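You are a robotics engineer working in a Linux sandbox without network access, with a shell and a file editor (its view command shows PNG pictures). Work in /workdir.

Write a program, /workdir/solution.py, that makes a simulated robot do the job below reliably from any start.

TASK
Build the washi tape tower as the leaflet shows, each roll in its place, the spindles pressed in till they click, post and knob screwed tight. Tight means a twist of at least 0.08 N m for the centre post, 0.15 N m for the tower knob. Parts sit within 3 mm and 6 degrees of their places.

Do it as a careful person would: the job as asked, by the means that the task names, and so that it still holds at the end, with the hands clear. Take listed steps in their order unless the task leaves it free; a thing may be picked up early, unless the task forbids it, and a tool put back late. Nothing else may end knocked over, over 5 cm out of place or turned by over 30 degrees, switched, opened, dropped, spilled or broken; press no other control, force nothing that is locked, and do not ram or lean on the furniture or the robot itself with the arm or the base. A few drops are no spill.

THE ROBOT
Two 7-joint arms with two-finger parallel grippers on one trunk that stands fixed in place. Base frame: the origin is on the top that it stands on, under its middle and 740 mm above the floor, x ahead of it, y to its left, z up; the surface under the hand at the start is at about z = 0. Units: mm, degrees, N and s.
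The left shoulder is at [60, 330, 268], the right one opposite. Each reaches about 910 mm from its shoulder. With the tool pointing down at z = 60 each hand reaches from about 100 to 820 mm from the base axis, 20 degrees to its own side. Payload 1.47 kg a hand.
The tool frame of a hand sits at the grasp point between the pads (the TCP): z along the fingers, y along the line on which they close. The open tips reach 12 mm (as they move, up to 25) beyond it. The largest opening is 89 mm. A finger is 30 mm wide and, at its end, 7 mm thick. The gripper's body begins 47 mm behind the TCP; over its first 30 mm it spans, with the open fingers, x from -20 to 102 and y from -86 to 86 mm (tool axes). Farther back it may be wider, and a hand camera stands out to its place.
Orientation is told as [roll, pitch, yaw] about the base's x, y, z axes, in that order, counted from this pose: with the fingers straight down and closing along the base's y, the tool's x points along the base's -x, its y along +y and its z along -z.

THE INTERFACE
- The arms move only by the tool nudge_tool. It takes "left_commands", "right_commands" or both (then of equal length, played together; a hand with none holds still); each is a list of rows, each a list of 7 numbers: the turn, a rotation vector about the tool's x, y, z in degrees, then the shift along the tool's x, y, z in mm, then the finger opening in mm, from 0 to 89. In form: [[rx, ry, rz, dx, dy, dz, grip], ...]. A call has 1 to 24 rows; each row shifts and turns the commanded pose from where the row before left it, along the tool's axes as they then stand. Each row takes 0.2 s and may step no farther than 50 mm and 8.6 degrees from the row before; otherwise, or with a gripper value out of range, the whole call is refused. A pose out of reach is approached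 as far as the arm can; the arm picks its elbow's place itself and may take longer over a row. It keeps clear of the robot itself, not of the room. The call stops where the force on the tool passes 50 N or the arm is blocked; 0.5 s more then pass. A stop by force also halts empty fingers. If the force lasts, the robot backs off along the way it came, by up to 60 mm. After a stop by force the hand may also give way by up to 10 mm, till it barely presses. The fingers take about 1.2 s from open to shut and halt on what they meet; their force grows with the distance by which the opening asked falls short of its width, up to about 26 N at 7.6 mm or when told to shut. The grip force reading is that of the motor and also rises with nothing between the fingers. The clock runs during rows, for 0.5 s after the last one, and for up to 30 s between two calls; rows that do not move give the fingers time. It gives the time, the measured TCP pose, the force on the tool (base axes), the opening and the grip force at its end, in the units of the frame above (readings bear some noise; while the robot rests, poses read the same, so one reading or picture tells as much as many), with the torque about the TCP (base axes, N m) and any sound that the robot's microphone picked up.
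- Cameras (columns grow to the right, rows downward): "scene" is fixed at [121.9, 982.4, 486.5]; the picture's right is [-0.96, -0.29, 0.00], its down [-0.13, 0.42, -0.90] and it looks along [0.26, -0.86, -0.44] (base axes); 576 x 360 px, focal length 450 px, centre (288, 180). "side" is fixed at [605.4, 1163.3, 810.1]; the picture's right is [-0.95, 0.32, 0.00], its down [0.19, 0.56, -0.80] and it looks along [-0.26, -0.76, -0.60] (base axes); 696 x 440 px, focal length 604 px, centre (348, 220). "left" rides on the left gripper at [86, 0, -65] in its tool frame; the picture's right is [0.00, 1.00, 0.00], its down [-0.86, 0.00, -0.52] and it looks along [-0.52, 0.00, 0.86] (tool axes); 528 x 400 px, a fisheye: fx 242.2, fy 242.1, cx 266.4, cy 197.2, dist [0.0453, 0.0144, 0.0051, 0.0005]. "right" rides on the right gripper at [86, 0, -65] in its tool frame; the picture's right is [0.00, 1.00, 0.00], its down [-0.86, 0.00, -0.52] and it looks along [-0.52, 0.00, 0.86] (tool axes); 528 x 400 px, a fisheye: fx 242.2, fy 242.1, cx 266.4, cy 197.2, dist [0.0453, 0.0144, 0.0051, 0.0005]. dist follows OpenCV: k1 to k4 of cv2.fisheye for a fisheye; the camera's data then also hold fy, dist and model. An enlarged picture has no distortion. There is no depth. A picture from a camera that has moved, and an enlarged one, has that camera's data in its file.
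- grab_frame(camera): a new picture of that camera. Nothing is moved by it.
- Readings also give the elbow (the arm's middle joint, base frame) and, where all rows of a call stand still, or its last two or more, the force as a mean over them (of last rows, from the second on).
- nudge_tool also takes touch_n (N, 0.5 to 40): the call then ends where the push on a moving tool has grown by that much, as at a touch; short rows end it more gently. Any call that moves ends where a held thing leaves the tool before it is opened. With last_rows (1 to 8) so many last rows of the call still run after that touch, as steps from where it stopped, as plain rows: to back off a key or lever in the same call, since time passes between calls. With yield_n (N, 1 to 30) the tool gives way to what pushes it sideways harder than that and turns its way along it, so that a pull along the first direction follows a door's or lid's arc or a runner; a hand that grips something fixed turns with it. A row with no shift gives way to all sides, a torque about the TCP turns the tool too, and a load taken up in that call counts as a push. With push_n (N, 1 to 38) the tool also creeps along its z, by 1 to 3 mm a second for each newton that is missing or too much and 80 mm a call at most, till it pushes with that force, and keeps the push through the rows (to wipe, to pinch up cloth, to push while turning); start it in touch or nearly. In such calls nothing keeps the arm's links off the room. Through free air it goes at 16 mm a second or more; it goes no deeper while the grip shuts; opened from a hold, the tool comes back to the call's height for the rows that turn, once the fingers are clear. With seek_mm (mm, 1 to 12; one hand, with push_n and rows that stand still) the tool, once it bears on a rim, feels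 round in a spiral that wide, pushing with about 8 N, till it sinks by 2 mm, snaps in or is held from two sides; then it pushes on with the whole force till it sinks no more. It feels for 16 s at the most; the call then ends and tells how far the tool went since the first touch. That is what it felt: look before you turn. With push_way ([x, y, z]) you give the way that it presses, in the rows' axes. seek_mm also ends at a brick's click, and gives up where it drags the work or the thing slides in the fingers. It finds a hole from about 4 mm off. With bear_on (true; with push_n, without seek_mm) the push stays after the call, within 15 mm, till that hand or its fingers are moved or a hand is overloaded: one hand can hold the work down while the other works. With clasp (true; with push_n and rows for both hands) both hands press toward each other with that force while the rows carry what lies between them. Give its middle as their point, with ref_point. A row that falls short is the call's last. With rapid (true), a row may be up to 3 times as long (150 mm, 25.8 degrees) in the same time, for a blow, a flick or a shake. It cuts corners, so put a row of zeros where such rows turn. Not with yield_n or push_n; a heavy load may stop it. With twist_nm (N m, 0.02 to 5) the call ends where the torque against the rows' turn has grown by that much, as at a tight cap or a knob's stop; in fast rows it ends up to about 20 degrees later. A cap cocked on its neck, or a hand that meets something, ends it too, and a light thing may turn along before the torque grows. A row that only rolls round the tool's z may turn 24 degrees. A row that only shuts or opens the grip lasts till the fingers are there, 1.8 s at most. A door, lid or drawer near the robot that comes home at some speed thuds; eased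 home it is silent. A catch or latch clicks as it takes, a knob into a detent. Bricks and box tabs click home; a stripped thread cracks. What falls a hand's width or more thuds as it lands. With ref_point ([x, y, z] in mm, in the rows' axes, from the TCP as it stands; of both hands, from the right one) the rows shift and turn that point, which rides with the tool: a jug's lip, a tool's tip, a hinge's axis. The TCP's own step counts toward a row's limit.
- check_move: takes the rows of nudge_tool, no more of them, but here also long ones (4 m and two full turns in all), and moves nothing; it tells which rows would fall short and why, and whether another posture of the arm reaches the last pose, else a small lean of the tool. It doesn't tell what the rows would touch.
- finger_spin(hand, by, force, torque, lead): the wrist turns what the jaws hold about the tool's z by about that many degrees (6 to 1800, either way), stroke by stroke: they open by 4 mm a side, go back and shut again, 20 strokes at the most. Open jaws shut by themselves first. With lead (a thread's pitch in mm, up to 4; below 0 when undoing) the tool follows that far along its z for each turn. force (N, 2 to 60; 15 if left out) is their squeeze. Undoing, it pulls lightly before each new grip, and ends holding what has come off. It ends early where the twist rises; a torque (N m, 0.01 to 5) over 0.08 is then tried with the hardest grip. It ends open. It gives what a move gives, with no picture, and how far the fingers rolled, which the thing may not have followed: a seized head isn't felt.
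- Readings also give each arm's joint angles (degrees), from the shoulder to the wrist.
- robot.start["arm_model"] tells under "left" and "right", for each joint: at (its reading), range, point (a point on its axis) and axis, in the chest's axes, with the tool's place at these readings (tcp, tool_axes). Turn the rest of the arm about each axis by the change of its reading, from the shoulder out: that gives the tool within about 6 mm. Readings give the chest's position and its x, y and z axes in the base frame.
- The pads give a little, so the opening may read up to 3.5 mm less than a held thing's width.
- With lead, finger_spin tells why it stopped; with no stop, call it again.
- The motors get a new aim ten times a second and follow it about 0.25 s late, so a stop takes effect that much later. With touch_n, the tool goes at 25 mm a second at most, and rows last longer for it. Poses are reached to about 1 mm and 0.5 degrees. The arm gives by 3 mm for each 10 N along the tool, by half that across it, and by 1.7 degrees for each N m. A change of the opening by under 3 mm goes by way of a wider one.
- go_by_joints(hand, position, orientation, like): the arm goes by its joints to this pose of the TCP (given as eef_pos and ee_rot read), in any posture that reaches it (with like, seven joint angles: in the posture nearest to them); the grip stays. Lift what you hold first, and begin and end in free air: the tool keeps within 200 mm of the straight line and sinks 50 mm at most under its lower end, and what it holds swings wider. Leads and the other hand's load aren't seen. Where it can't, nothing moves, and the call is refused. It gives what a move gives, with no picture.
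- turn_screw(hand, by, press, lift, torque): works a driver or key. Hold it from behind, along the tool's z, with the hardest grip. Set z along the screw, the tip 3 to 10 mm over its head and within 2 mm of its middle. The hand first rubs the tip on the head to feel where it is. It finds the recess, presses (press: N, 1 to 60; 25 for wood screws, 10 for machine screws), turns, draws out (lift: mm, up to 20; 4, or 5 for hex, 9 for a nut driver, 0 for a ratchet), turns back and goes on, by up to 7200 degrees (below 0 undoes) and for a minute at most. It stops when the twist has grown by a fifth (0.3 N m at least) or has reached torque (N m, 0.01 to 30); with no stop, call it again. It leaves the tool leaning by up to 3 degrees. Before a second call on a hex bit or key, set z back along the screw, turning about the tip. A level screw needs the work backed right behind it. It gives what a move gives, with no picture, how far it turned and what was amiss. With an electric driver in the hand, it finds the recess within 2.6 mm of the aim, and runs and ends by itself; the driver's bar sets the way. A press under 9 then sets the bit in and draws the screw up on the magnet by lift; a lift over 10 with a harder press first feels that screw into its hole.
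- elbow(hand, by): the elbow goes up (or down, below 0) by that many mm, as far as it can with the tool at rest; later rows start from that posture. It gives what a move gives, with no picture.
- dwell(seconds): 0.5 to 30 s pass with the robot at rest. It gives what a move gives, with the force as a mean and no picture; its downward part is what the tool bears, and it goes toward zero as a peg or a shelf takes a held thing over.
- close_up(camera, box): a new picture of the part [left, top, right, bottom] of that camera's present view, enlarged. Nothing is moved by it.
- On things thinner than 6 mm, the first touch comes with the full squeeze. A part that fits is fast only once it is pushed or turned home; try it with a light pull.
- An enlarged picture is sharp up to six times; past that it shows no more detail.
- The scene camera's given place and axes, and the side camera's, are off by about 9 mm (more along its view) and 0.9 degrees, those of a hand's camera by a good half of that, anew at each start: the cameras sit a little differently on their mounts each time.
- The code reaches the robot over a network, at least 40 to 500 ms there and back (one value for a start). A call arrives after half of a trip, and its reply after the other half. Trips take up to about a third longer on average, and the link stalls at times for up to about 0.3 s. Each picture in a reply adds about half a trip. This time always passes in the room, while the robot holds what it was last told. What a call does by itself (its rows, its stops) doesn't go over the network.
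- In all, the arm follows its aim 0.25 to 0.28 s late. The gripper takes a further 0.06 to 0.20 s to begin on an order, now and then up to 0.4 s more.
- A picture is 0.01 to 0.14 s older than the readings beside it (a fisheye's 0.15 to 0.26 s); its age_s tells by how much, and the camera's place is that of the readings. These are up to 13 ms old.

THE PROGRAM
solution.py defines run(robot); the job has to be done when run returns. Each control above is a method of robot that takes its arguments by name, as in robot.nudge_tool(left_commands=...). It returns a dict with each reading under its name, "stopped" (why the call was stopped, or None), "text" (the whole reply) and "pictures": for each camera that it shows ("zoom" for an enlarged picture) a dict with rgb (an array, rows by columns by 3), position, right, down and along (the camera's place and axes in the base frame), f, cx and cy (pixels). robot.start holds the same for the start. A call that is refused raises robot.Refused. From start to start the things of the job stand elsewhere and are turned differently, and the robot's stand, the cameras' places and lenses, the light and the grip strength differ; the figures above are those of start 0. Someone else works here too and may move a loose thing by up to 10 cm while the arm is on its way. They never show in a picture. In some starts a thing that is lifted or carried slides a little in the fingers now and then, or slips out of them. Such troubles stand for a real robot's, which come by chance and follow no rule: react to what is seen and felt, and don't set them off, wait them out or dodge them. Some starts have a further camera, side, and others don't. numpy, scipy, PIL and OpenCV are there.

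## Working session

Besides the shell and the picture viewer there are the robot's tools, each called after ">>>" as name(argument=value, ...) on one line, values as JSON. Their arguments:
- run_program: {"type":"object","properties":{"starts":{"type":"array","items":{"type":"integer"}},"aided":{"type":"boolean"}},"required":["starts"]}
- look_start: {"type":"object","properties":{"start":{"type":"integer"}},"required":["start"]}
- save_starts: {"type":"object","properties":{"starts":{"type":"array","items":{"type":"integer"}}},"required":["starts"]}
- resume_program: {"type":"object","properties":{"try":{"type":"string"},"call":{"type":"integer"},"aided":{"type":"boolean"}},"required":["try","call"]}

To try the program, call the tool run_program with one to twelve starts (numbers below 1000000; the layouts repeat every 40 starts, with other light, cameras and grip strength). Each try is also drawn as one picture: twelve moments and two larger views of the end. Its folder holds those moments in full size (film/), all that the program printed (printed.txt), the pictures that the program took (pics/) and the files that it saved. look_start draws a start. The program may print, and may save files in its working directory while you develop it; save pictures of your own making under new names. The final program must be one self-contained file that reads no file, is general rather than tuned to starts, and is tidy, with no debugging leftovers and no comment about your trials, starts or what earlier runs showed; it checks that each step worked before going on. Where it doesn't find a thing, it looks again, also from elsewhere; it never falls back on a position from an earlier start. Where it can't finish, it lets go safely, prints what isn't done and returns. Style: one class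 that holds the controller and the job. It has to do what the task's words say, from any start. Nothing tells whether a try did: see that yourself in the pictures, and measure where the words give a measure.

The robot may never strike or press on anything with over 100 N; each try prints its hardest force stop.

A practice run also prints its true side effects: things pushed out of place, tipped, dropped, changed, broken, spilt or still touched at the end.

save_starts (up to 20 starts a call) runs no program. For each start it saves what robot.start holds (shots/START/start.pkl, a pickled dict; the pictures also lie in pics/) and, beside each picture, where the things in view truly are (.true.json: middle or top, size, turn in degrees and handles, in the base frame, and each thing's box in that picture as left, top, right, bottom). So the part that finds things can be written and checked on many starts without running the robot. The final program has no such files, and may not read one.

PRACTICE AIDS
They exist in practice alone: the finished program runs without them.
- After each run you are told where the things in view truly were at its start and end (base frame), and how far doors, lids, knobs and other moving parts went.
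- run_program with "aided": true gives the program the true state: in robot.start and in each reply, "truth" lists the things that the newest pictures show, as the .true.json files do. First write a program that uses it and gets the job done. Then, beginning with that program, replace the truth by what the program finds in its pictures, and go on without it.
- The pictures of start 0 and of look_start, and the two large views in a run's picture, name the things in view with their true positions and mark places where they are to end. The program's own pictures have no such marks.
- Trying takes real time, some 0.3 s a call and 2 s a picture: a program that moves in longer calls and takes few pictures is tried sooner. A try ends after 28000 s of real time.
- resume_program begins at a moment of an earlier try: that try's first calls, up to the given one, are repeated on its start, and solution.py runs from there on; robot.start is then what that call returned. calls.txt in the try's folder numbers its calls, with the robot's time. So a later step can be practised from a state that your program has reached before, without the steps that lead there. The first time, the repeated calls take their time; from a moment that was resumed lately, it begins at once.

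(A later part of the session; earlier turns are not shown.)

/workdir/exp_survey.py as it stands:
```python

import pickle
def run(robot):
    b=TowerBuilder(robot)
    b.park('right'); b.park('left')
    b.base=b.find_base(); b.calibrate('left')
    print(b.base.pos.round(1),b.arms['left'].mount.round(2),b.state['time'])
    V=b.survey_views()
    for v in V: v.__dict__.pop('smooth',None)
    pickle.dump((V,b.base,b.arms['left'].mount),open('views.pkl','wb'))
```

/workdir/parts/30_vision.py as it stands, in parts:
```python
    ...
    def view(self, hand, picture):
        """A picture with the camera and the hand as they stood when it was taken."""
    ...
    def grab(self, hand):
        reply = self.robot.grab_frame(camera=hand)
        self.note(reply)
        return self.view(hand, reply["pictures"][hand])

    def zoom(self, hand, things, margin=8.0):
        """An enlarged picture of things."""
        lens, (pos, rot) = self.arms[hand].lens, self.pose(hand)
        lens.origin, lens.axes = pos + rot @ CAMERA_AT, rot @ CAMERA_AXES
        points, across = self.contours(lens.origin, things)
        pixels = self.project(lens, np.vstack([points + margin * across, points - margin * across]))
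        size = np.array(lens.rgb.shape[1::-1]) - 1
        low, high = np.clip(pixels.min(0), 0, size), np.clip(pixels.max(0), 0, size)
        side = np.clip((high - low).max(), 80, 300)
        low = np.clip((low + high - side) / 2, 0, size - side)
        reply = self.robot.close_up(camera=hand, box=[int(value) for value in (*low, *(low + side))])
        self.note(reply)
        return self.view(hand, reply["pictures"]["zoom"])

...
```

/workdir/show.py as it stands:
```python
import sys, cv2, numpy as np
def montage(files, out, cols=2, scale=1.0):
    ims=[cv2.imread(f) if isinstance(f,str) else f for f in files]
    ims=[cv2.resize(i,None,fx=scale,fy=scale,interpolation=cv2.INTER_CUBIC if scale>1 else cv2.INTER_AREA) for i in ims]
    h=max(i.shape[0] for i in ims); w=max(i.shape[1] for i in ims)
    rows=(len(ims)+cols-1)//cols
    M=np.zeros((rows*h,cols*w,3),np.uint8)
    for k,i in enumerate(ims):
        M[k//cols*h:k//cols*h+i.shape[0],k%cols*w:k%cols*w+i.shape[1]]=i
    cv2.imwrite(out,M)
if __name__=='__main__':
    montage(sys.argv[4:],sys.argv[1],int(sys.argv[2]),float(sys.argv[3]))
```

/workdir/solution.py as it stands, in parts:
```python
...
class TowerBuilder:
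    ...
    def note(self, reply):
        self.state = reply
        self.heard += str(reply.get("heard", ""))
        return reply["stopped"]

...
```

>>> run_program(starts=[0,1,6,7,9,14,19,24])

```text
start 0: the program crashed; ended at 19 s after 6 calls; force stops 0; side effects: none; picture: runs/013_start0/film.png
truly, at the start (base frame, mm): tape tower base middle [368.0, 117.0, 13.0], turned -85.0 degrees; three-armed plate middle [178.0, -109.0, 5.0], turned -83.0 degrees; maple washi roll middle [236.0, 106.0, 8.0], turned -20.0 degrees; striped washi roll middle [197.0, 172.0, 8.0], turned -91.0 degrees; daisy washi roll middle [376.0, 431.0, 8.0], turned 7.0 degrees; spotted washi roll middle [502.0, 482.0, 8.0], turned -114.0 degrees; fern washi roll middle [300.0, 246.0, 8.0], turned 179.0 degrees; striped washi roll middle [493.0, 197.0, 8.0], turned 85.0 degrees; starry washi roll middle [191.0, 263.0, 8.0], turned -119.0 degrees; spotted washi roll middle [180.0, 381.0, 8.0], turned 82.0 degrees; maple washi roll middle [100.0, 455.0, 15.0], turned -4.0 degrees; fern washi roll middle [302.0, 339.0, 8.0], turned 175.0 degrees; starry washi roll middle [379.0, 298.0, 8.0], turned -84.0 degrees; centre post middle [493.0, -18.0, 46.0], turned -97.0 degrees; tape spindle middle [328.0, -130.0, 41.0], turned 93.0 degrees; tape spindle middle [438.0, -246.0, 41.0], turned -15.0 degrees
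truly, at the end (base frame, mm): tape tower base middle [368.0, 117.0, 13.0], turned -85.0 degrees; three-armed plate middle [178.0, -109.0, 5.0], turned -83.0 degrees; maple washi roll middle [236.0, 106.0, 8.0], turned -20.0 degrees; striped washi roll middle [197.0, 172.0, 8.0], turned -91.0 degrees; daisy washi roll middle [376.0, 431.0, 8.0], turned 7.0 degrees; spotted washi roll middle [502.0, 482.0, 8.0], turned -114.0 degrees; fern washi roll middle [300.0, 246.0, 8.0], turned 179.0 degrees; striped washi roll middle [493.0, 197.0, 8.0], turned 85.0 degrees; starry washi roll middle [191.0, 263.0, 8.0], turned -119.0 degrees; spotted washi roll middle [180.0, 381.0, 8.0], turned 82.0 degrees; maple washi roll middle [100.0, 455.0, 15.0], turned -4.0 degrees; fern washi roll middle [302.0, 339.0, 8.0], turned 175.0 degrees; starry washi roll middle [379.0, 298.0, 8.0], turned -84.0 degrees; centre post middle [493.0, -18.0, 46.0], turned -97.0 degrees; tape spindle middle [328.0, -130.0, 41.0], turned 93.0 degrees; tape spindle middle [438.0, -246.0, 41.0], turned -15.0 degrees
Traceback (most recent call last):
  File "solution.py", line 636, in run
    b.base=b.find_base(); b.calibrate('left')
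           ~~~~~~~~~~~^^
  File "solution.py", line 589, in find_base
    view = self.grab("left")
  File "solution.py", line 349, in grab
    return self.view(hand, reply["pictures"][hand])
           ~~~~~~~~~^^^^^^^^^^^^^^^^^^^^^^^^^^^^^^^
  File "solution.py", line 344, in view
    tool=self.pose(hand), gap=self.gap(hand))
         ~~~~~~~~~^^^^^^
  File "solution.py", line 143, in pose
    rot = Rotation.from_euler("xyz", self.state[hand + "_ee_rot"], degrees=True).as_matrix()
                                     ~~~~~~~~~~^^^^^^^^^^^^^^^^^^
KeyError: 'left_ee_rot'

start 1: the program crashed; ended at 16 s after 6 calls; force stops 0; side effects: none; picture: runs/013_start1/film.png
truly, at the start (base frame, mm): tape tower base middle [230.0, 383.0, 13.0], turned 4.0 degrees; three-armed plate middle [127.0, 165.0, 5.0], turned -16.0 degrees; maple washi roll middle [389.0, 480.0, 8.0], turned 146.0 degrees; striped washi roll middle [73.0, 433.0, 8.0], turned 89.0 degrees; daisy washi roll middle [57.0, 611.0, 8.0], turned -30.0 degrees; spotted washi roll middle [326.0, 675.0, 8.0], turned -116.0 degrees; fern washi roll middle [412.0, 816.0, 8.0], turned 173.0 degrees; striped washi roll middle [318.0, 601.0, 8.0], turned -150.0 degrees; starry washi roll middle [406.0, 640.0, 8.0], turned 168.0 degrees; spotted washi roll middle [241.0, 649.0, 8.0], turned -140.0 degrees; maple washi roll middle [234.0, 745.0, 15.0], turned 4.0 degrees; fern washi roll middle [519.0, 746.0, 8.0], turned 112.0 degrees; starry washi roll middle [240.0, 511.0, 8.0], turned -10.0 degrees; centre post middle [428.0, 288.0, 46.0], turned -92.0 degrees; tape spindle middle [388.0, 554.0, 41.0], turned 140.0 degrees; tape spindle middle [264.0, 263.0, 41.0], turned 142.0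 degrees
truly, at the end (base frame, mm): tape tower base middle [230.0, 383.0, 13.0], turned 4.0 degrees; three-armed plate middle [127.0, 165.0, 5.0], turned -16.0 degrees; maple washi roll middle [389.0, 480.0, 8.0], turned 146.0 degrees; striped washi roll middle [73.0, 433.0, 8.0], turned 89.0 degrees; daisy washi roll middle [57.0, 611.0, 8.0], turned -30.0 degrees; spotted washi roll middle [326.0, 675.0, 8.0], turned -116.0 degrees; fern washi roll middle [412.0, 816.0, 8.0], turned 173.0 degrees; striped washi roll middle [318.0, 601.0, 8.0], turned -150.0 degrees; starry washi roll middle [406.0, 640.0, 8.0], turned 168.0 degrees; spotted washi roll middle [241.0, 649.0, 8.0], turned -140.0 degrees; maple washi roll middle [234.0, 745.0, 15.0], turned 4.0 degrees; fern washi roll middle [519.0, 746.0, 8.0], turned 112.0 degrees; starry washi roll middle [240.0, 511.0, 8.0], turned -10.0 degrees; centre post middle [428.0, 288.0, 46.0], turned -92.0 degrees; tape spindle middle [388.0, 554.0, 41.0], turned 140.0 degrees; tape spindle middle [264.0, 263.0, 41.0], turned 142.0 degrees
Traceback (most recent call last):
  File "solution.py", line 636, in run
    b.base=b.find_base(); b.calibrate('left')
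           ~~~~~~~~~~~^^
  File "solution.py", line 589, in find_base
    view = self.grab("left")
  File "solution.py", line 349, in grab
    return self.view(hand, reply["pictures"][hand])
           ~~~~~~~~~^^^^^^^^^^^^^^^^^^^^^^^^^^^^^^^
  File "solution.py", line 344, in view
    tool=self.pose(hand), gap=self.gap(hand))
         ~~~~~~~~~^^^^^^
  File "solution.py", line 143, in pose
    rot = Rotation.from_euler("xyz", self.state[hand + "_ee_rot"], degrees=True).as_matrix()
                                     ~~~~~~~~~~^^^^^^^^^^^^^^^^^^
KeyError: 'left_ee_rot'

start 6: the program crashed; ended at 16 s after 6 calls; force stops 0; side effects: none; picture: runs/013_start6/film.png
truly, at the start (base frame, mm): tape tower base middle [284.0, -8.0, 13.0], turned -9.0 degrees; three-armed plate middle [203.0, -221.0, 5.0], turned -24.0 degrees; maple washi roll middle [383.0, 138.0, 8.0], turned 18.0 degrees; striped washi roll middle [113.0, 414.0, 8.0], turned -86.0 degrees; daisy washi roll middle [341.0, 344.0, 8.0], turned -131.0 degrees; spotted washi roll middle [299.0, 421.0, 8.0], turned -119.0 degrees; fern washi roll middle [267.0, 250.0, 8.0], turned -80.0 degrees; striped washi roll middle [426.0, 376.0, 8.0], turned -79.0 degrees; starry washi roll middle [283.0, 146.0, 8.0], turned 101.0 degrees; spotted washi roll middle [152.0, 48.0, 8.0], turned -76.0 degrees; maple washi roll middle [198.0, 345.0, 15.0], turned 90.0 degrees; fern washi roll middle [263.0, 328.0, 8.0], turned 59.0 degrees; starry washi roll middle [338.0, 260.0, 8.0], turned -53.0 degrees; centre post middle [416.0, -85.0, 46.0], turned -90.0 degrees; tape spindle middle [86.0, 31.0, 41.0], turned 148.0 degrees; tape spindle middle [346.0, -192.0, 41.0], turned -108.0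 degrees
truly, at the end (base frame, mm): tape tower base middle [284.0, -8.0, 13.0], turned -9.0 degrees; three-armed plate middle [203.0, -221.0, 5.0], turned -24.0 degrees; maple washi roll middle [383.0, 138.0, 8.0], turned 18.0 degrees; striped washi roll middle [113.0, 414.0, 8.0], turned -86.0 degrees; daisy washi roll middle [341.0, 344.0, 8.0], turned -131.0 degrees; spotted washi roll middle [299.0, 421.0, 8.0], turned -119.0 degrees; fern washi roll middle [267.0, 250.0, 8.0], turned -80.0 degrees; striped washi roll middle [426.0, 376.0, 8.0], turned -79.0 degrees; starry washi roll middle [283.0, 146.0, 8.0], turned 101.0 degrees; spotted washi roll middle [152.0, 48.0, 8.0], turned -76.0 degrees; maple washi roll middle [198.0, 345.0, 15.0], turned 90.0 degrees; fern washi roll middle [263.0, 328.0, 8.0], turned 59.0 degrees; starry washi roll middle [338.0, 260.0, 8.0], turned -53.0 degrees; centre post middle [416.0, -85.0, 46.0], turned -90.0 degrees; tape spindle middle [86.0, 31.0, 41.0], turned 148.0 degrees; tape spindle middle [346.0, -192.0, 41.0], turned -108.0 degrees
Traceback (most recent call last):
  File "solution.py", line 636, in run
    b.base=b.find_base(); b.calibrate('left')
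           ~~~~~~~~~~~^^
  File "solution.py", line 589, in find_base
    view = self.grab("left")
  File "solution.py", line 349, in grab
    return self.view(hand, reply["pictures"][hand])
           ~~~~~~~~~^^^^^^^^^^^^^^^^^^^^^^^^^^^^^^^
  File "solution.py", line 344, in view
    tool=self.pose(hand), gap=self.gap(hand))
         ~~~~~~~~~^^^^^^
  File "solution.py", line 143, in pose
    rot = Rotation.from_euler("xyz", self.state[hand + "_ee_rot"], degrees=True).as_matrix()
                                     ~~~~~~~~~~^^^^^^^^^^^^^^^^^^
KeyError: 'left_ee_rot'

start 7: the program crashed; ended at 16 s after 6 calls; force stops 0; side effects: none; picture: runs/013_start7/film.png
truly, at the start (base frame, mm): tape tower base middle [405.0, 22.0, 13.0], turned -91.0 degrees; three-armed plate middle [171.0, -151.0, 5.0], turned -134.0 degrees; maple washi roll middle [120.0, 116.0, 8.0], turned 43.0 degrees; striped washi roll middle [263.0, 97.0, 8.0], turned -94.0 degrees; daisy washi roll middle [257.0, 281.0, 8.0], turned 41.0 degrees; spotted washi roll middle [294.0, 180.0, 8.0], turned 105.0 degrees; fern washi roll middle [381.0, 192.0, 8.0], turned 102.0 degrees; striped washi roll middle [210.0, 192.0, 8.0], turned 164.0 degrees; starry washi roll middle [617.0, 217.0, 8.0], turned -157.0 degrees; spotted washi roll middle [507.0, 312.0, 8.0], turned 166.0 degrees; maple washi roll middle [267.0, 6.0, 15.0], turned -32.0 degrees; fern washi roll middle [178.0, -17.0, 8.0], turned 39.0 degrees; starry washi roll middle [382.0, 317.0, 8.0], turned 123.0 degrees; centre post middle [452.0, -144.0, 46.0], turned -127.0 degrees; tape spindle middle [365.0, -158.0, 41.0], turned 96.0 degrees; tape spindle middle [432.0, -215.0, 41.0], turned 3.0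 degrees
truly, at the end (base frame, mm): tape tower base middle [405.0, 22.0, 13.0], turned -91.0 degrees; three-armed plate middle [171.0, -151.0, 5.0], turned -134.0 degrees; maple washi roll middle [120.0, 116.0, 8.0], turned 43.0 degrees; striped washi roll middle [263.0, 97.0, 8.0], turned -94.0 degrees; daisy washi roll middle [257.0, 281.0, 8.0], turned 41.0 degrees; spotted washi roll middle [294.0, 180.0, 8.0], turned 105.0 degrees; fern washi roll middle [381.0, 192.0, 8.0], turned 102.0 degrees; striped washi roll middle [210.0, 192.0, 8.0], turned 164.0 degrees; starry washi roll middle [617.0, 217.0, 8.0], turned -157.0 degrees; spotted washi roll middle [507.0, 312.0, 8.0], turned 166.0 degrees; maple washi roll middle [267.0, 6.0, 15.0], turned -32.0 degrees; fern washi roll middle [178.0, -17.0, 8.0], turned 39.0 degrees; starry washi roll middle [382.0, 317.0, 8.0], turned 123.0 degrees; centre post middle [452.0, -144.0, 46.0], turned -127.0 degrees; tape spindle middle [365.0, -158.0, 41.0], turned 96.0 degrees; tape spindle middle [432.0, -215.0, 41.0], turned 3.0 degrees
Traceback (most recent call last):
  File "solution.py", line 636, in run
    b.base=b.find_base(); b.calibrate('left')
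           ~~~~~~~~~~~^^
  File "solution.py", line 589, in find_base
    view = self.grab("left")
  File "solution.py", line 349, in grab
    return self.view(hand, reply["pictures"][hand])
           ~~~~~~~~~^^^^^^^^^^^^^^^^^^^^^^^^^^^^^^^
  File "solution.py", line 344, in view
    tool=self.pose(hand), gap=self.gap(hand))
         ~~~~~~~~~^^^^^^
  File "solution.py", line 143, in pose
    rot = Rotation.from_euler("xyz", self.state[hand + "_ee_rot"], degrees=True).as_matrix()
                                     ~~~~~~~~~~^^^^^^^^^^^^^^^^^^
KeyError: 'left_ee_rot'

start 9: the program crashed; ended at 16 s after 6 calls; force stops 0; side effects: none; picture: runs/013_start9/film.png
truly, at the start (base frame, mm): tape tower base middle [408.0, 333.0, 13.0], turned -97.0 degrees; three-armed plate middle [104.0, 183.0, 5.0], turned -14.0 degrees; maple washi roll middle [153.0, 381.0, 8.0], turned -139.0 degrees; striped washi roll middle [331.0, 148.0, 8.0], turned -2.0 degrees; daisy washi roll middle [251.0, 600.0, 8.0], turned -121.0 degrees; spotted washi roll middle [345.0, 511.0, 8.0], turned -52.0 degrees; fern washi roll middle [342.0, 679.0, 8.0], turned -109.0 degrees; striped washi roll middle [276.0, 438.0, 8.0], turned 112.0 degrees; starry washi roll middle [331.0, 587.0, 8.0], turned -167.0 degrees; spotted washi roll middle [518.0, 562.0, 8.0], turned -96.0 degrees; maple washi roll middle [162.0, 621.0, 15.0], turned -160.0 degrees; fern washi roll middle [415.0, 621.0, 8.0], turned 67.0 degrees; starry washi roll middle [215.0, 513.0, 8.0], turned 158.0 degrees; centre post middle [453.0, 151.0, 46.0], turned -124.0 degrees; tape spindle middle [209.0, 195.0, 41.0], turned 43.0 degrees; tape spindle middle [263.0, 316.0, 41.0], turned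 113.0 degrees
truly, at the end (base frame, mm): tape tower base middle [408.0, 333.0, 13.0], turned -97.0 degrees; three-armed plate middle [104.0, 183.0, 5.0], turned -14.0 degrees; maple washi roll middle [153.0, 381.0, 8.0], turned -139.0 degrees; striped washi roll middle [331.0, 148.0, 8.0], turned -2.0 degrees; daisy washi roll middle [251.0, 600.0, 8.0], turned -121.0 degrees; spotted washi roll middle [345.0, 511.0, 8.0], turned -52.0 degrees; fern washi roll middle [342.0, 679.0, 8.0], turned -109.0 degrees; striped washi roll middle [276.0, 438.0, 8.0], turned 112.0 degrees; starry washi roll middle [331.0, 587.0, 8.0], turned -167.0 degrees; spotted washi roll middle [518.0, 562.0, 8.0], turned -96.0 degrees; maple washi roll middle [162.0, 621.0, 15.0], turned -160.0 degrees; fern washi roll middle [415.0, 621.0, 8.0], turned 67.0 degrees; starry washi roll middle [215.0, 513.0, 8.0], turned 158.0 degrees; centre post middle [453.0, 151.0, 46.0], turned -124.0 degrees; tape spindle middle [209.0, 195.0, 41.0], turned 43.0 degrees; tape spindle middle [263.0, 316.0, 41.0], turned 113.0 degrees
Traceback (most recent call last):
  File "solution.py", line 636, in run
    b.base=b.find_base(); b.calibrate('left')
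           ~~~~~~~~~~~^^
  File "solution.py", line 589, in find_base
    view = self.grab("left")
  File "solution.py", line 349, in grab
    return self.view(hand, reply["pictures"][hand])
           ~~~~~~~~~^^^^^^^^^^^^^^^^^^^^^^^^^^^^^^^
  File "solution.py", line 344, in view
    tool=self.pose(hand), gap=self.gap(hand))
         ~~~~~~~~~^^^^^^
  File "solution.py", line 143, in pose
    rot = Rotation.from_euler("xyz", self.state[hand + "_ee_rot"], degrees=True).as_matrix()
                                     ~~~~~~~~~~^^^^^^^^^^^^^^^^^^
KeyError: 'left_ee_rot'

start 14: the program crashed; ended at 18 s after 6 calls; force stops 0; side effects: none; picture: runs/013_start14/film.png
truly, at the start (base frame, mm): tape tower base middle [315.0, -52.0, 13.0], turned 78.0 degrees; three-armed plate middle [305.0, -228.0, 5.0], turned -91.0 degrees; maple washi roll middle [323.0, 95.0, 8.0], turned 47.0 degrees; striped washi roll middle [152.0, -213.0, 8.0], turned -80.0 degrees; daisy washi roll middle [266.0, 304.0, 8.0], turned 16.0 degrees; spotted washi roll middle [386.0, 175.0, 8.0], turned 49.0 degrees; fern washi roll middle [104.0, 105.0, 8.0], turned 116.0 degrees; striped washi roll middle [245.0, 190.0, 8.0], turned 158.0 degrees; starry washi roll middle [458.0, 309.0, 8.0], turned -58.0 degrees; spotted washi roll middle [159.0, 214.0, 8.0], turned -174.0 degrees; maple washi roll middle [200.0, 84.0, 15.0], turned 175.0 degrees; fern washi roll middle [162.0, -81.0, 8.0], turned -108.0 degrees; starry washi roll middle [373.0, 303.0, 8.0], turned 23.0 degrees; centre post middle [424.0, -205.0, 46.0], turned -67.0 degrees; tape spindle middle [219.0, -280.0, 41.0], turned 47.0 degrees; tape spindle middle [159.0, -332.0, 41.0], turned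 41.0 degrees
truly, at the end (base frame, mm): tape tower base middle [315.0, -52.0, 13.0], turned 78.0 degrees; three-armed plate middle [305.0, -228.0, 5.0], turned -91.0 degrees; maple washi roll middle [323.0, 95.0, 8.0], turned 47.0 degrees; striped washi roll middle [152.0, -213.0, 8.0], turned -80.0 degrees; daisy washi roll middle [266.0, 304.0, 8.0], turned 16.0 degrees; spotted washi roll middle [386.0, 175.0, 8.0], turned 49.0 degrees; fern washi roll middle [104.0, 105.0, 8.0], turned 116.0 degrees; striped washi roll middle [245.0, 190.0, 8.0], turned 158.0 degrees; starry washi roll middle [458.0, 309.0, 8.0], turned -58.0 degrees; spotted washi roll middle [159.0, 214.0, 8.0], turned -174.0 degrees; maple washi roll middle [200.0, 84.0, 15.0], turned 175.0 degrees; fern washi roll middle [162.0, -81.0, 8.0], turned -108.0 degrees; starry washi roll middle [373.0, 303.0, 8.0], turned 23.0 degrees; centre post middle [424.0, -205.0, 46.0], turned -67.0 degrees; tape spindle middle [219.0, -280.0, 41.0], turned 47.0 degrees; tape spindle middle [159.0, -332.0, 41.0], turned 41.0 degrees
Traceback (most recent call last):
  File "solution.py", line 636, in run
    b.base=b.find_base(); b.calibrate('left')
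           ~~~~~~~~~~~^^
  File "solution.py", line 589, in find_base
    view = self.grab("left")
  File "solution.py", line 349, in grab
    return self.view(hand, reply["pictures"][hand])
           ~~~~~~~~~^^^^^^^^^^^^^^^^^^^^^^^^^^^^^^^
  File "solution.py", line 344, in view
    tool=self.pose(hand), gap=self.gap(hand))
         ~~~~~~~~~^^^^^^
  File "solution.py", line 143, in pose
    rot = Rotation.from_euler("xyz", self.state[hand + "_ee_rot"], degrees=True).as_matrix()
                                     ~~~~~~~~~~^^^^^^^^^^^^^^^^^^
KeyError: 'left_ee_rot'

start 19: the program crashed; ended at 19 s after 6 calls; force stops 0; side effects: none; picture: runs/013_start19/film.png
truly, at the start (base frame, mm): tape tower base middle [388.0, -42.0, 13.0], turned -86.0 degrees; three-armed plate middle [247.0, -273.0, 5.0], turned -104.0 degrees; maple washi roll middle [394.0, 278.0, 8.0], turned -48.0 degrees; striped washi roll middle [70.0, -97.0, 8.0], turned -20.0 degrees; daisy washi roll middle [85.0, 195.0, 8.0], turned -72.0 degrees; spotted washi roll middle [256.0, 206.0, 8.0], turned 10.0 degrees; fern washi roll middle [273.0, 132.0, 8.0], turned -145.0 degrees; striped washi roll middle [204.0, -35.0, 8.0], turned 74.0 degrees; starry washi roll middle [280.0, 312.0, 8.0], turned 86.0 degrees; spotted washi roll middle [111.0, 99.0, 8.0], turned 39.0 degrees; maple washi roll middle [365.0, 138.0, 15.0], turned -135.0 degrees; fern washi roll middle [99.0, 6.0, 8.0], turned 47.0 degrees; starry washi roll middle [179.0, 260.0, 8.0], turned -159.0 degrees; centre post middle [395.0, -203.0, 46.0], turned -79.0 degrees; tape spindle middle [410.0, -417.0, 41.0], turned 85.0 degrees; tape spindle middle [230.0, -126.0, 41.0], turned 75.0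 degrees
truly, at the end (base frame, mm): tape tower base middle [388.0, -42.0, 13.0], turned -86.0 degrees; three-armed plate middle [247.0, -273.0, 5.0], turned -104.0 degrees; maple washi roll middle [394.0, 278.0, 8.0], turned -48.0 degrees; striped washi roll middle [70.0, -97.0, 8.0], turned -20.0 degrees; daisy washi roll middle [85.0, 195.0, 8.0], turned -72.0 degrees; spotted washi roll middle [256.0, 206.0, 8.0], turned 10.0 degrees; fern washi roll middle [273.0, 132.0, 8.0], turned -145.0 degrees; striped washi roll middle [204.0, -35.0, 8.0], turned 74.0 degrees; starry washi roll middle [280.0, 312.0, 8.0], turned 86.0 degrees; spotted washi roll middle [111.0, 99.0, 8.0], turned 39.0 degrees; maple washi roll middle [365.0, 138.0, 15.0], turned -135.0 degrees; fern washi roll middle [99.0, 6.0, 8.0], turned 47.0 degrees; starry washi roll middle [179.0, 260.0, 8.0], turned -159.0 degrees; centre post middle [395.0, -203.0, 46.0], turned -79.0 degrees; tape spindle middle [410.0, -417.0, 41.0], turned 85.0 degrees; tape spindle middle [230.0, -126.0, 41.0], turned 75.0 degrees
Traceback (most recent call last):
  File "solution.py", line 636, in run
    b.base=b.find_base(); b.calibrate('left')
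           ~~~~~~~~~~~^^
  File "solution.py", line 589, in find_base
    view = self.grab("left")
  File "solution.py", line 349, in grab
    return self.view(hand, reply["pictures"][hand])
           ~~~~~~~~~^^^^^^^^^^^^^^^^^^^^^^^^^^^^^^^
  File "solution.py", line 344, in view
    tool=self.pose(hand), gap=self.gap(hand))
         ~~~~~~~~~^^^^^^
  File "solution.py", line 143, in pose
    rot = Rotation.from_euler("xyz", self.state[hand + "_ee_rot"], degrees=True).as_matrix()
                                     ~~~~~~~~~~^^^^^^^^^^^^^^^^^^
KeyError: 'left_ee_rot'

start 24: the program crashed; ended at 18 s after 6 calls; force stops 0; side effects: none; picture: runs/013_start24/film.png
truly, at the start (base frame, mm): tape tower base middle [423.0, 1.0, 13.0], turned -98.0 degrees; three-armed plate middle [172.0, -197.0, 5.0], turned -5.0 degrees; maple washi roll middle [349.0, 268.0, 8.0], turned 67.0 degrees; striped washi roll middle [250.0, 218.0, 8.0], turned -138.0 degrees; daisy washi roll middle [418.0, 163.0, 8.0], turned 130.0 degrees; spotted washi roll middle [223.0, 103.0, 8.0], turned 136.0 degrees; fern washi roll middle [320.0, 143.0, 8.0], turned 21.0 degrees; striped washi roll middle [301.0, 77.0, 8.0], turned 84.0 degrees; starry washi roll middle [359.0, 386.0, 8.0], turned 27.0 degrees; spotted washi roll middle [585.0, 247.0, 8.0], turned 41.0 degrees; maple washi roll middle [183.0, 311.0, 15.0], turned -151.0 degrees; fern washi roll middle [303.0, -120.0, 8.0], turned -85.0 degrees; starry washi roll middle [199.0, 23.0, 8.0], turned -119.0 degrees; centre post middle [471.0, -158.0, 46.0], turned -85.0 degrees; tape spindle middle [540.0, -338.0, 41.0], turned -11.0 degrees; tape spindle middle [320.0, -205.0, 41.0], turned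 -22.0 degrees
truly, at the end (base frame, mm): tape tower base middle [423.0, 1.0, 13.0], turned -98.0 degrees; three-armed plate middle [172.0, -197.0, 5.0], turned -5.0 degrees; maple washi roll middle [349.0, 268.0, 8.0], turned 67.0 degrees; striped washi roll middle [250.0, 218.0, 8.0], turned -138.0 degrees; daisy washi roll middle [418.0, 163.0, 8.0], turned 130.0 degrees; spotted washi roll middle [223.0, 103.0, 8.0], turned 136.0 degrees; fern washi roll middle [320.0, 143.0, 8.0], turned 21.0 degrees; striped washi roll middle [301.0, 77.0, 8.0], turned 84.0 degrees; starry washi roll middle [359.0, 386.0, 8.0], turned 27.0 degrees; spotted washi roll middle [585.0, 247.0, 8.0], turned 41.0 degrees; maple washi roll middle [183.0, 311.0, 15.0], turned -151.0 degrees; fern washi roll middle [303.0, -120.0, 8.0], turned -85.0 degrees; starry washi roll middle [199.0, 23.0, 8.0], turned -119.0 degrees; centre post middle [471.0, -158.0, 46.0], turned -85.0 degrees; tape spindle middle [540.0, -338.0, 41.0], turned -11.0 degrees; tape spindle middle [320.0, -205.0, 41.0], turned -22.0 degrees
Traceback (most recent call last):
  File "solution.py", line 636, in run
    b.base=b.find_base(); b.calibrate('left')
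           ~~~~~~~~~~~^^
  File "solution.py", line 589, in find_base
    view = self.grab("left")
  File "solution.py", line 349, in grab
    return self.view(hand, reply["pictures"][hand])
           ~~~~~~~~~^^^^^^^^^^^^^^^^^^^^^^^^^^^^^^^
  File "solution.py", line 344, in view
    tool=self.pose(hand), gap=self.gap(hand))
         ~~~~~~~~~^^^^^^
  File "solution.py", line 143, in pose
    rot = Rotation.from_euler("xyz", self.state[hand + "_ee_rot"], degrees=True).as_matrix()
                                     ~~~~~~~~~~^^^^^^^^^^^^^^^^^^
KeyError: 'left_ee_rot'
```

```bash
cd /workdir && python3 - <<'E'
s=open('parts/30_vision.py').read()
s=s.replace('''        reply = self.robot.grab_frame(camera=hand)
        self.note(reply)
        return self.view(hand, reply["pictures"][hand])''','''        return self.view(hand, self.robot.grab_frame(camera=hand)["pictures"][hand])''')
s=s.replace('''        self.note(reply)
        return self.view(hand, reply["pictures"]["zoom"])''','''        return self.view(hand, reply["pictures"]["zoom"])''')
open('parts/30_vision.py','w').write(s)
E
cat parts/*.py exp_survey.py > solution.py && python3 -c "import solution"; cat runs/013_start0/calls.txt | cut -c1-150
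```

```text
1 2.4 s nudge_tool
2 6.2 s go_by_joints
3 8.1 s nudge_tool
4 12.0 s go_by_joints
5 17.8 s nudge_tool
6 18.3 s grab_frame
```

>>> run_program(starts=[19])

```text
start 19: the program ran to its end; ended at 121 s after 42 calls; force stops 0; side effects: none; picture: runs/014_start19/film.png
truly, at the start (base frame, mm): tape tower base middle [388.0, -42.0, 13.0], turned -86.0 degrees; three-armed plate middle [247.0, -273.0, 5.0], turned -104.0 degrees; maple washi roll middle [394.0, 278.0, 8.0], turned -48.0 degrees; striped washi roll middle [70.0, -97.0, 8.0], turned -20.0 degrees; daisy washi roll middle [85.0, 195.0, 8.0], turned -72.0 degrees; spotted washi roll middle [256.0, 206.0, 8.0], turned 10.0 degrees; fern washi roll middle [273.0, 132.0, 8.0], turned -145.0 degrees; striped washi roll middle [204.0, -35.0, 8.0], turned 74.0 degrees; starry washi roll middle [280.0, 312.0, 8.0], turned 86.0 degrees; spotted washi roll middle [111.0, 99.0, 8.0], turned 39.0 degrees; maple washi roll middle [365.0, 138.0, 15.0], turned -135.0 degrees; fern washi roll middle [99.0, 6.0, 8.0], turned 47.0 degrees; starry washi roll middle [179.0, 260.0, 8.0], turned -159.0 degrees; centre post middle [395.0, -203.0, 46.0], turned -79.0 degrees; tape spindle middle [410.0, -417.0, 41.0], turned 85.0 degrees; tape spindle middle [230.0, -126.0, 41.0], turned 75.0 degrees
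truly, at the end (base frame, mm): tape tower base middle [388.0, -42.0, 13.0], turned -86.0 degrees; three-armed plate middle [247.0, -273.0, 5.0], turned -104.0 degrees; maple washi roll middle [394.0, 278.0, 8.0], turned -48.0 degrees; striped washi roll middle [70.0, -97.0, 8.0], turned -20.0 degrees; daisy washi roll middle [85.0, 195.0, 8.0], turned -72.0 degrees; spotted washi roll middle [256.0, 206.0, 8.0], turned 10.0 degrees; fern washi roll middle [273.0, 132.0, 8.0], turned -145.0 degrees; striped washi roll middle [204.0, -35.0, 8.0], turned 74.0 degrees; starry washi roll middle [280.0, 312.0, 8.0], turned 86.0 degrees; spotted washi roll middle [111.0, 99.0, 8.0], turned 39.0 degrees; maple washi roll middle [365.0, 138.0, 15.0], turned -135.0 degrees; fern washi roll middle [99.0, 6.0, 8.0], turned 47.0 degrees; starry washi roll middle [179.0, 260.0, 8.0], turned -159.0 degrees; centre post middle [395.0, -203.0, 46.0], turned -79.0 degrees; tape spindle middle [410.0, -417.0, 41.0], turned 85.0 degrees; tape spindle middle [230.0, -126.0, 41.0], turned 75.0 degrees
[388.1 -40.6   0. ] [-0.54 -3.93 -5.08  0.35 -0.2   0.04] 68.9
```

>>> run_program(starts=[0,1,6,7,14,24])

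```text
start 0: the program ran to its end; ended at 131 s after 45 calls; force stops 0; side effects: none; picture: runs/015_start0/film.png
truly, at the start (base frame, mm): tape tower base middle [368.0, 117.0, 13.0], turned -85.0 degrees; three-armed plate middle [178.0, -109.0, 5.0], turned -83.0 degrees; maple washi roll middle [236.0, 106.0, 8.0], turned -20.0 degrees; striped washi roll middle [197.0, 172.0, 8.0], turned -91.0 degrees; daisy washi roll middle [376.0, 431.0, 8.0], turned 7.0 degrees; spotted washi roll middle [502.0, 482.0, 8.0], turned -114.0 degrees; fern washi roll middle [300.0, 246.0, 8.0], turned 179.0 degrees; striped washi roll middle [493.0, 197.0, 8.0], turned 85.0 degrees; starry washi roll middle [191.0, 263.0, 8.0], turned -119.0 degrees; spotted washi roll middle [180.0, 381.0, 8.0], turned 82.0 degrees; maple washi roll middle [100.0, 455.0, 15.0], turned -4.0 degrees; fern washi roll middle [302.0, 339.0, 8.0], turned 175.0 degrees; starry washi roll middle [379.0, 298.0, 8.0], turned -84.0 degrees; centre post middle [493.0, -18.0, 46.0], turned -97.0 degrees; tape spindle middle [328.0, -130.0, 41.0], turned 93.0 degrees; tape spindle middle [438.0, -246.0, 41.0], turned -15.0 degrees
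truly, at the end (base frame, mm): tape tower base middle [368.0, 117.0, 13.0], turned -85.0 degrees; three-armed plate middle [178.0, -109.0, 5.0], turned -83.0 degrees; maple washi roll middle [236.0, 106.0, 8.0], turned -20.0 degrees; striped washi roll middle [197.0, 172.0, 8.0], turned -91.0 degrees; daisy washi roll middle [376.0, 431.0, 8.0], turned 7.0 degrees; spotted washi roll middle [502.0, 482.0, 8.0], turned -114.0 degrees; fern washi roll middle [300.0, 246.0, 8.0], turned 179.0 degrees; striped washi roll middle [493.0, 197.0, 8.0], turned 85.0 degrees; starry washi roll middle [191.0, 263.0, 8.0], turned -119.0 degrees; spotted washi roll middle [180.0, 381.0, 8.0], turned 82.0 degrees; maple washi roll middle [100.0, 455.0, 15.0], turned -4.0 degrees; fern washi roll middle [302.0, 339.0, 8.0], turned 175.0 degrees; starry washi roll middle [379.0, 298.0, 8.0], turned -84.0 degrees; centre post middle [493.0, -18.0, 46.0], turned -97.0 degrees; tape spindle middle [328.0, -130.0, 41.0], turned 93.0 degrees; tape spindle middle [438.0, -246.0, 41.0], turned -15.0 degrees
[367.5 117.1   0. ] [ 6.93  0.81 -4.72  0.35  0.25 -0.41] 68.6

start 1: the program ran to its end; ended at 93 s after 44 calls; force stops 0; side effects: none; picture: runs/015_start1/film.png
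truly, at the start (base frame, mm): tape tower base middle [230.0, 383.0, 13.0], turned 4.0 degrees; three-armed plate middle [127.0, 165.0, 5.0], turned -16.0 degrees; maple washi roll middle [389.0, 480.0, 8.0], turned 146.0 degrees; striped washi roll middle [73.0, 433.0, 8.0], turned 89.0 degrees; daisy washi roll middle [57.0, 611.0, 8.0], turned -30.0 degrees; spotted washi roll middle [326.0, 675.0, 8.0], turned -116.0 degrees; fern washi roll middle [412.0, 816.0, 8.0], turned 173.0 degrees; striped washi roll middle [318.0, 601.0, 8.0], turned -150.0 degrees; starry washi roll middle [406.0, 640.0, 8.0], turned 168.0 degrees; spotted washi roll middle [241.0, 649.0, 8.0], turned -140.0 degrees; maple washi roll middle [234.0, 745.0, 15.0], turned 4.0 degrees; fern washi roll middle [519.0, 746.0, 8.0], turned 112.0 degrees; starry washi roll middle [240.0, 511.0, 8.0], turned -10.0 degrees; centre post middle [428.0, 288.0, 46.0], turned -92.0 degrees; tape spindle middle [388.0, 554.0, 41.0], turned 140.0 degrees; tape spindle middle [264.0, 263.0, 41.0], turned 142.0 degrees
truly, at the end (base frame, mm): tape tower base middle [230.0, 383.0, 13.0], turned 4.0 degrees; three-armed plate middle [127.0, 165.0, 5.0], turned -16.0 degrees; maple washi roll middle [389.0, 480.0, 8.0], turned 146.0 degrees; striped washi roll middle [73.0, 433.0, 8.0], turned 89.0 degrees; daisy washi roll middle [57.0, 611.0, 8.0], turned -30.0 degrees; spotted washi roll middle [326.0, 675.0, 8.0], turned -116.0 degrees; fern washi roll middle [412.0, 816.0, 8.0], turned 173.0 degrees; striped washi roll middle [318.0, 601.0, 8.0], turned -150.0 degrees; starry washi roll middle [406.0, 640.0, 8.0], turned 168.0 degrees; spotted washi roll middle [241.0, 649.0, 8.0], turned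 -140.0 degrees; maple washi roll middle [234.0, 745.0, 15.0], turned 4.0 degrees; fern washi roll middle [519.0, 746.0, 8.0], turned 112.0 degrees; starry washi roll middle [240.0, 511.0, 8.0], turned -10.0 degrees; centre post middle [428.0, 288.0, 46.0], turned -92.0 degrees; tape spindle middle [388.0, 554.0, 41.0], turned 140.0 degrees; tape spindle middle [264.0, 263.0, 41.0], turned 142.0 degrees
[229.8 381.7   0. ] [-1.27  0.63  9.21 -0.09  0.86 -0.54] 39.5

start 6: the program crashed; ended at 90 s after 35 calls; force stops 0; side effects: none; picture: runs/015_start6/film.png
truly, at the start (base frame, mm): tape tower base middle [284.0, -8.0, 13.0], turned -9.0 degrees; three-armed plate middle [203.0, -221.0, 5.0], turned -24.0 degrees; maple washi roll middle [383.0, 138.0, 8.0], turned 18.0 degrees; striped washi roll middle [113.0, 414.0, 8.0], turned -86.0 degrees; daisy washi roll middle [341.0, 344.0, 8.0], turned -131.0 degrees; spotted washi roll middle [299.0, 421.0, 8.0], turned -119.0 degrees; fern washi roll middle [267.0, 250.0, 8.0], turned -80.0 degrees; striped washi roll middle [426.0, 376.0, 8.0], turned -79.0 degrees; starry washi roll middle [283.0, 146.0, 8.0], turned 101.0 degrees; spotted washi roll middle [152.0, 48.0, 8.0], turned -76.0 degrees; maple washi roll middle [198.0, 345.0, 15.0], turned 90.0 degrees; fern washi roll middle [263.0, 328.0, 8.0], turned 59.0 degrees; starry washi roll middle [338.0, 260.0, 8.0], turned -53.0 degrees; centre post middle [416.0, -85.0, 46.0], turned -90.0 degrees; tape spindle middle [86.0, 31.0, 41.0], turned 148.0 degrees; tape spindle middle [346.0, -192.0, 41.0], turned -108.0 degrees
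truly, at the end (base frame, mm): tape tower base middle [284.0, -8.0, 13.0], turned -9.0 degrees; three-armed plate middle [203.0, -221.0, 5.0], turned -24.0 degrees; maple washi roll middle [383.0, 138.0, 8.0], turned 18.0 degrees; striped washi roll middle [113.0, 414.0, 8.0], turned -86.0 degrees; daisy washi roll middle [341.0, 344.0, 8.0], turned -131.0 degrees; spotted washi roll middle [299.0, 421.0, 8.0], turned -119.0 degrees; fern washi roll middle [267.0, 250.0, 8.0], turned -80.0 degrees; striped washi roll middle [426.0, 376.0, 8.0], turned -79.0 degrees; starry washi roll middle [283.0, 146.0, 8.0], turned 101.0 degrees; spotted washi roll middle [152.0, 48.0, 8.0], turned -76.0 degrees; maple washi roll middle [198.0, 345.0, 15.0], turned 90.0 degrees; fern washi roll middle [263.0, 328.0, 8.0], turned 59.0 degrees; starry washi roll middle [338.0, 260.0, 8.0], turned -53.0 degrees; centre post middle [416.0, -85.0, 46.0], turned -90.0 degrees; tape spindle middle [86.0, 31.0, 41.0], turned 148.0 degrees; tape spindle middle [346.0, -192.0, 41.0], turned -108.0 degrees
[284.4  -7.7   0. ] [-1.51 -2.69  2.44 -0.09 -0.22 -0.19] 59.4
Traceback (most recent call last):
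  File "solution.py", line 635, in run
    V=b.survey_views()
  File "solution.py", line 624, in survey_views
    self.viewpoint("left", np.array([x, y + shift, 300.0]), self.tool(heading + 0.2 * shift))
    ~~~~~~~~~~~~~~^^^^^^^^^^^^^^^^^^^^^^^^^^^^^^^^^^^^^^^^^^^^^^^^^^^^^^^^^^^^^^^^^^^^^^^^^^^
  File "solution.py", line 578, in viewpoint
    self.travel(hand, pos, self.turn(UP * (np.clip(roll, -150.0, 150.0) - roll)) @ rot)
    ~~~~~~~~~~~^^^^^^^^^^^^^^^^^^^^^^^^^^^^^^^^^^^^^^^^^^^^^^^^^^^^^^^^^^^^^^^^^^^^^^^^
  File "solution.py", line 259, in travel
    self.arrive(hand, self.way_to(hand, pos, rot, height))
    ~~~~~~~~~~~^^^^^^^^^^^^^^^^^^^^^^^^^^^^^^^^^^^^^^^^^^^
  File "solution.py", line 203, in arrive
    raise Trouble(f"the {hand} arm does not reach {pos.round()}")
<run_path>.Trouble: the left arm does not reach [ 220. -238.  300.]

start 7: the program ran to its end; ended at 107 s after 44 calls; force stops 0; side effects: none; picture: runs/015_start7/film.png
truly, at the start (base frame, mm): tape tower base middle [405.0, 22.0, 13.0], turned -91.0 degrees; three-armed plate middle [171.0, -151.0, 5.0], turned -134.0 degrees; maple washi roll middle [120.0, 116.0, 8.0], turned 43.0 degrees; striped washi roll middle [263.0, 97.0, 8.0], turned -94.0 degrees; daisy washi roll middle [257.0, 281.0, 8.0], turned 41.0 degrees; spotted washi roll middle [294.0, 180.0, 8.0], turned 105.0 degrees; fern washi roll middle [381.0, 192.0, 8.0], turned 102.0 degrees; striped washi roll middle [210.0, 192.0, 8.0], turned 164.0 degrees; starry washi roll middle [617.0, 217.0, 8.0], turned -157.0 degrees; spotted washi roll middle [507.0, 312.0, 8.0], turned 166.0 degrees; maple washi roll middle [267.0, 6.0, 15.0], turned -32.0 degrees; fern washi roll middle [178.0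, -17.0, 8.0], turned 39.0 degrees; starry washi roll middle [382.0, 317.0, 8.0], turned 123.0 degrees; centre post middle [452.0, -144.0, 46.0], turned -127.0 degrees; tape spindle middle [365.0, -158.0, 41.0], turned 96.0 degrees; tape spindle middle [432.0, -215.0, 41.0], turned 3.0 degrees
truly, at the end (base frame, mm): tape tower base middle [405.0, 22.0, 13.0], turned -91.0 degrees; three-armed plate middle [171.0, -151.0, 5.0], turned -134.0 degrees; maple washi roll middle [120.0, 116.0, 8.0], turned 43.0 degrees; striped washi roll middle [263.0, 97.0, 8.0], turned -94.0 degrees; daisy washi roll middle [257.0, 281.0, 8.0], turned 41.0 degrees; spotted washi roll middle [294.0, 180.0, 8.0], turned 105.0 degrees; fern washi roll middle [381.0, 192.0, 8.0], turned 102.0 degrees; striped washi roll middle [210.0, 192.0, 8.0], turned 164.0 degrees; starry washi roll middle [617.0, 217.0, 8.0], turned -157.0 degrees; spotted washi roll middle [507.0, 312.0, 8.0], turned 166.0 degrees; maple washi roll middle [267.0, 6.0, 15.0], turned -32.0 degrees; fern washi roll middle [178.0, -17.0, 8.0], turned 39.0 degrees; starry washi roll middle [382.0, 317.0, 8.0], turned 123.0 degrees; centre post middle [452.0, -144.0, 46.0], turned -127.0 degrees; tape spindle middle [365.0, -158.0, 41.0], turned 96.0 degrees; tape spindle middle [432.0, -215.0, 41.0], turned 3.0 degrees
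[405.5  22.2   0. ] [-4.59 -3.35  4.48 -0.57 -1.11  0.13] 61.0

start 14: the program crashed; ended at 105 s after 36 calls; force stops 0; side effects: none; picture: runs/015_start14/film.png
truly, at the start (base frame, mm): tape tower base middle [315.0, -52.0, 13.0], turned 78.0 degrees; three-armed plate middle [305.0, -228.0, 5.0], turned -91.0 degrees; maple washi roll middle [323.0, 95.0, 8.0], turned 47.0 degrees; striped washi roll middle [152.0, -213.0, 8.0], turned -80.0 degrees; daisy washi roll middle [266.0, 304.0, 8.0], turned 16.0 degrees; spotted washi roll middle [386.0, 175.0, 8.0], turned 49.0 degrees; fern washi roll middle [104.0, 105.0, 8.0], turned 116.0 degrees; striped washi roll middle [245.0, 190.0, 8.0], turned 158.0 degrees; starry washi roll middle [458.0, 309.0, 8.0], turned -58.0 degrees; spotted washi roll middle [159.0, 214.0, 8.0], turned -174.0 degrees; maple washi roll middle [200.0, 84.0, 15.0], turned 175.0 degrees; fern washi roll middle [162.0, -81.0, 8.0], turned -108.0 degrees; starry washi roll middle [373.0, 303.0, 8.0], turned 23.0 degrees; centre post middle [424.0, -205.0, 46.0], turned -67.0 degrees; tape spindle middle [219.0, -280.0, 41.0], turned 47.0 degrees; tape spindle middle [159.0, -332.0, 41.0], turned 41.0 degrees
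truly, at the end (base frame, mm): tape tower base middle [315.0, -52.0, 13.0], turned 78.0 degrees; three-armed plate middle [305.0, -228.0, 5.0], turned -91.0 degrees; maple washi roll middle [323.0, 95.0, 8.0], turned 47.0 degrees; striped washi roll middle [152.0, -213.0, 8.0], turned -80.0 degrees; daisy washi roll middle [266.0, 304.0, 8.0], turned 16.0 degrees; spotted washi roll middle [386.0, 175.0, 8.0], turned 49.0 degrees; fern washi roll middle [104.0, 105.0, 8.0], turned 116.0 degrees; striped washi roll middle [245.0, 190.0, 8.0], turned 158.0 degrees; starry washi roll middle [458.0, 309.0, 8.0], turned -58.0 degrees; spotted washi roll middle [159.0, 214.0, 8.0], turned -174.0 degrees; maple washi roll middle [200.0, 84.0, 15.0], turned 175.0 degrees; fern washi roll middle [162.0, -81.0, 8.0], turned -108.0 degrees; starry washi roll middle [373.0, 303.0, 8.0], turned 23.0 degrees; centre post middle [424.0, -205.0, 46.0], turned -67.0 degrees; tape spindle middle [219.0, -280.0, 41.0], turned 47.0 degrees; tape spindle middle [159.0, -332.0, 41.0], turned 41.0 degrees
[315.4 -52.7   0. ] [3.1  1.03 7.95 0.13 0.02 0.62] 68.4
Traceback (most recent call last):
  File "solution.py", line 635, in run
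    V=b.survey_views()
  File "solution.py", line 624, in survey_views
    self.viewpoint("left", np.array([x, y + shift, 300.0]), self.tool(heading + 0.2 * shift))
    ~~~~~~~~~~~~~~^^^^^^^^^^^^^^^^^^^^^^^^^^^^^^^^^^^^^^^^^^^^^^^^^^^^^^^^^^^^^^^^^^^^^^^^^^^
  File "solution.py", line 578, in viewpoint
    self.travel(hand, pos, self.turn(UP * (np.clip(roll, -150.0, 150.0) - roll)) @ rot)
    ~~~~~~~~~~~^^^^^^^^^^^^^^^^^^^^^^^^^^^^^^^^^^^^^^^^^^^^^^^^^^^^^^^^^^^^^^^^^^^^^^^^
  File "solution.py", line 259, in travel
    self.arrive(hand, self.way_to(hand, pos, rot, height))
    ~~~~~~~~~~~^^^^^^^^^^^^^^^^^^^^^^^^^^^^^^^^^^^^^^^^^^^
  File "solution.py", line 203, in arrive
    raise Trouble(f"the {hand} arm does not reach {pos.round()}")
<run_path>.Trouble: the left arm does not reach [ 225. -283.  300.]

start 24: the program ran to its end; ended at 118 s after 43 calls; force stops 0; side effects: none; picture: runs/015_start24/film.png
truly, at the start (base frame, mm): tape tower base middle [423.0, 1.0, 13.0], turned -98.0 degrees; three-armed plate middle [172.0, -197.0, 5.0], turned -5.0 degrees; maple washi roll middle [349.0, 268.0, 8.0], turned 67.0 degrees; striped washi roll middle [250.0, 218.0, 8.0], turned -138.0 degrees; daisy washi roll middle [418.0, 163.0, 8.0], turned 130.0 degrees; spotted washi roll middle [223.0, 103.0, 8.0], turned 136.0 degrees; fern washi roll middle [320.0, 143.0, 8.0], turned 21.0 degrees; striped washi roll middle [301.0, 77.0, 8.0], turned 84.0 degrees; starry washi roll middle [359.0, 386.0, 8.0], turned 27.0 degrees; spotted washi roll middle [585.0, 247.0, 8.0], turned 41.0 degrees; maple washi roll middle [183.0, 311.0, 15.0], turned -151.0 degrees; fern washi roll middle [303.0, -120.0, 8.0], turned -85.0 degrees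; starry washi roll middle [199.0, 23.0, 8.0], turned -119.0 degrees; centre post middle [471.0, -158.0, 46.0], turned -85.0 degrees; tape spindle middle [540.0, -338.0, 41.0], turned -11.0 degrees; tape spindle middle [320.0, -205.0, 41.0], turned -22.0 degrees
truly, at the end (base frame, mm): tape tower base middle [423.0, 1.0, 13.0], turned -98.0 degrees; three-armed plate middle [172.0, -197.0, 5.0], turned -5.0 degrees; maple washi roll middle [349.0, 268.0, 8.0], turned 67.0 degrees; striped washi roll middle [250.0, 218.0, 8.0], turned -138.0 degrees; daisy washi roll middle [418.0, 163.0, 8.0], turned 130.0 degrees; spotted washi roll middle [223.0, 103.0, 8.0], turned 136.0 degrees; fern washi roll middle [320.0, 143.0, 8.0], turned 21.0 degrees; striped washi roll middle [301.0, 77.0, 8.0], turned 84.0 degrees; starry washi roll middle [359.0, 386.0, 8.0], turned 27.0 degrees; spotted washi roll middle [585.0, 247.0, 8.0], turned 41.0 degrees; maple washi roll middle [183.0, 311.0, 15.0], turned -151.0 degrees; fern washi roll middle [303.0, -120.0, 8.0], turned -85.0 degrees; starry washi roll middle [199.0, 23.0, 8.0], turned -119.0 degrees; centre post middle [471.0, -158.0, 46.0], turned -85.0 degrees; tape spindle middle [540.0, -338.0, 41.0], turned -11.0 degrees; tape spindle middle [320.0, -205.0, 41.0], turned -22.0 degrees
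[423.8   0.5   0. ] [-1.08 -2.41  0.16  0.34  0.02 -0.31] 65.5
```

```bash
cd /workdir && ls runs/015_start6/film | tail -3; tail -5 runs/015_start6/calls.txt; python3 show.py v/a.png 2 1 $(ls runs/015_start6/film/*.png | tail -2)
```

```text
09_80s.png
10_89s.png
11_90s.png
31 84.0 s nudge_tool
32 85.0 s nudge_tool
33 85.1 s grab_frame
34 89.2 s nudge_tool
35 90.0 s nudge_tool
```

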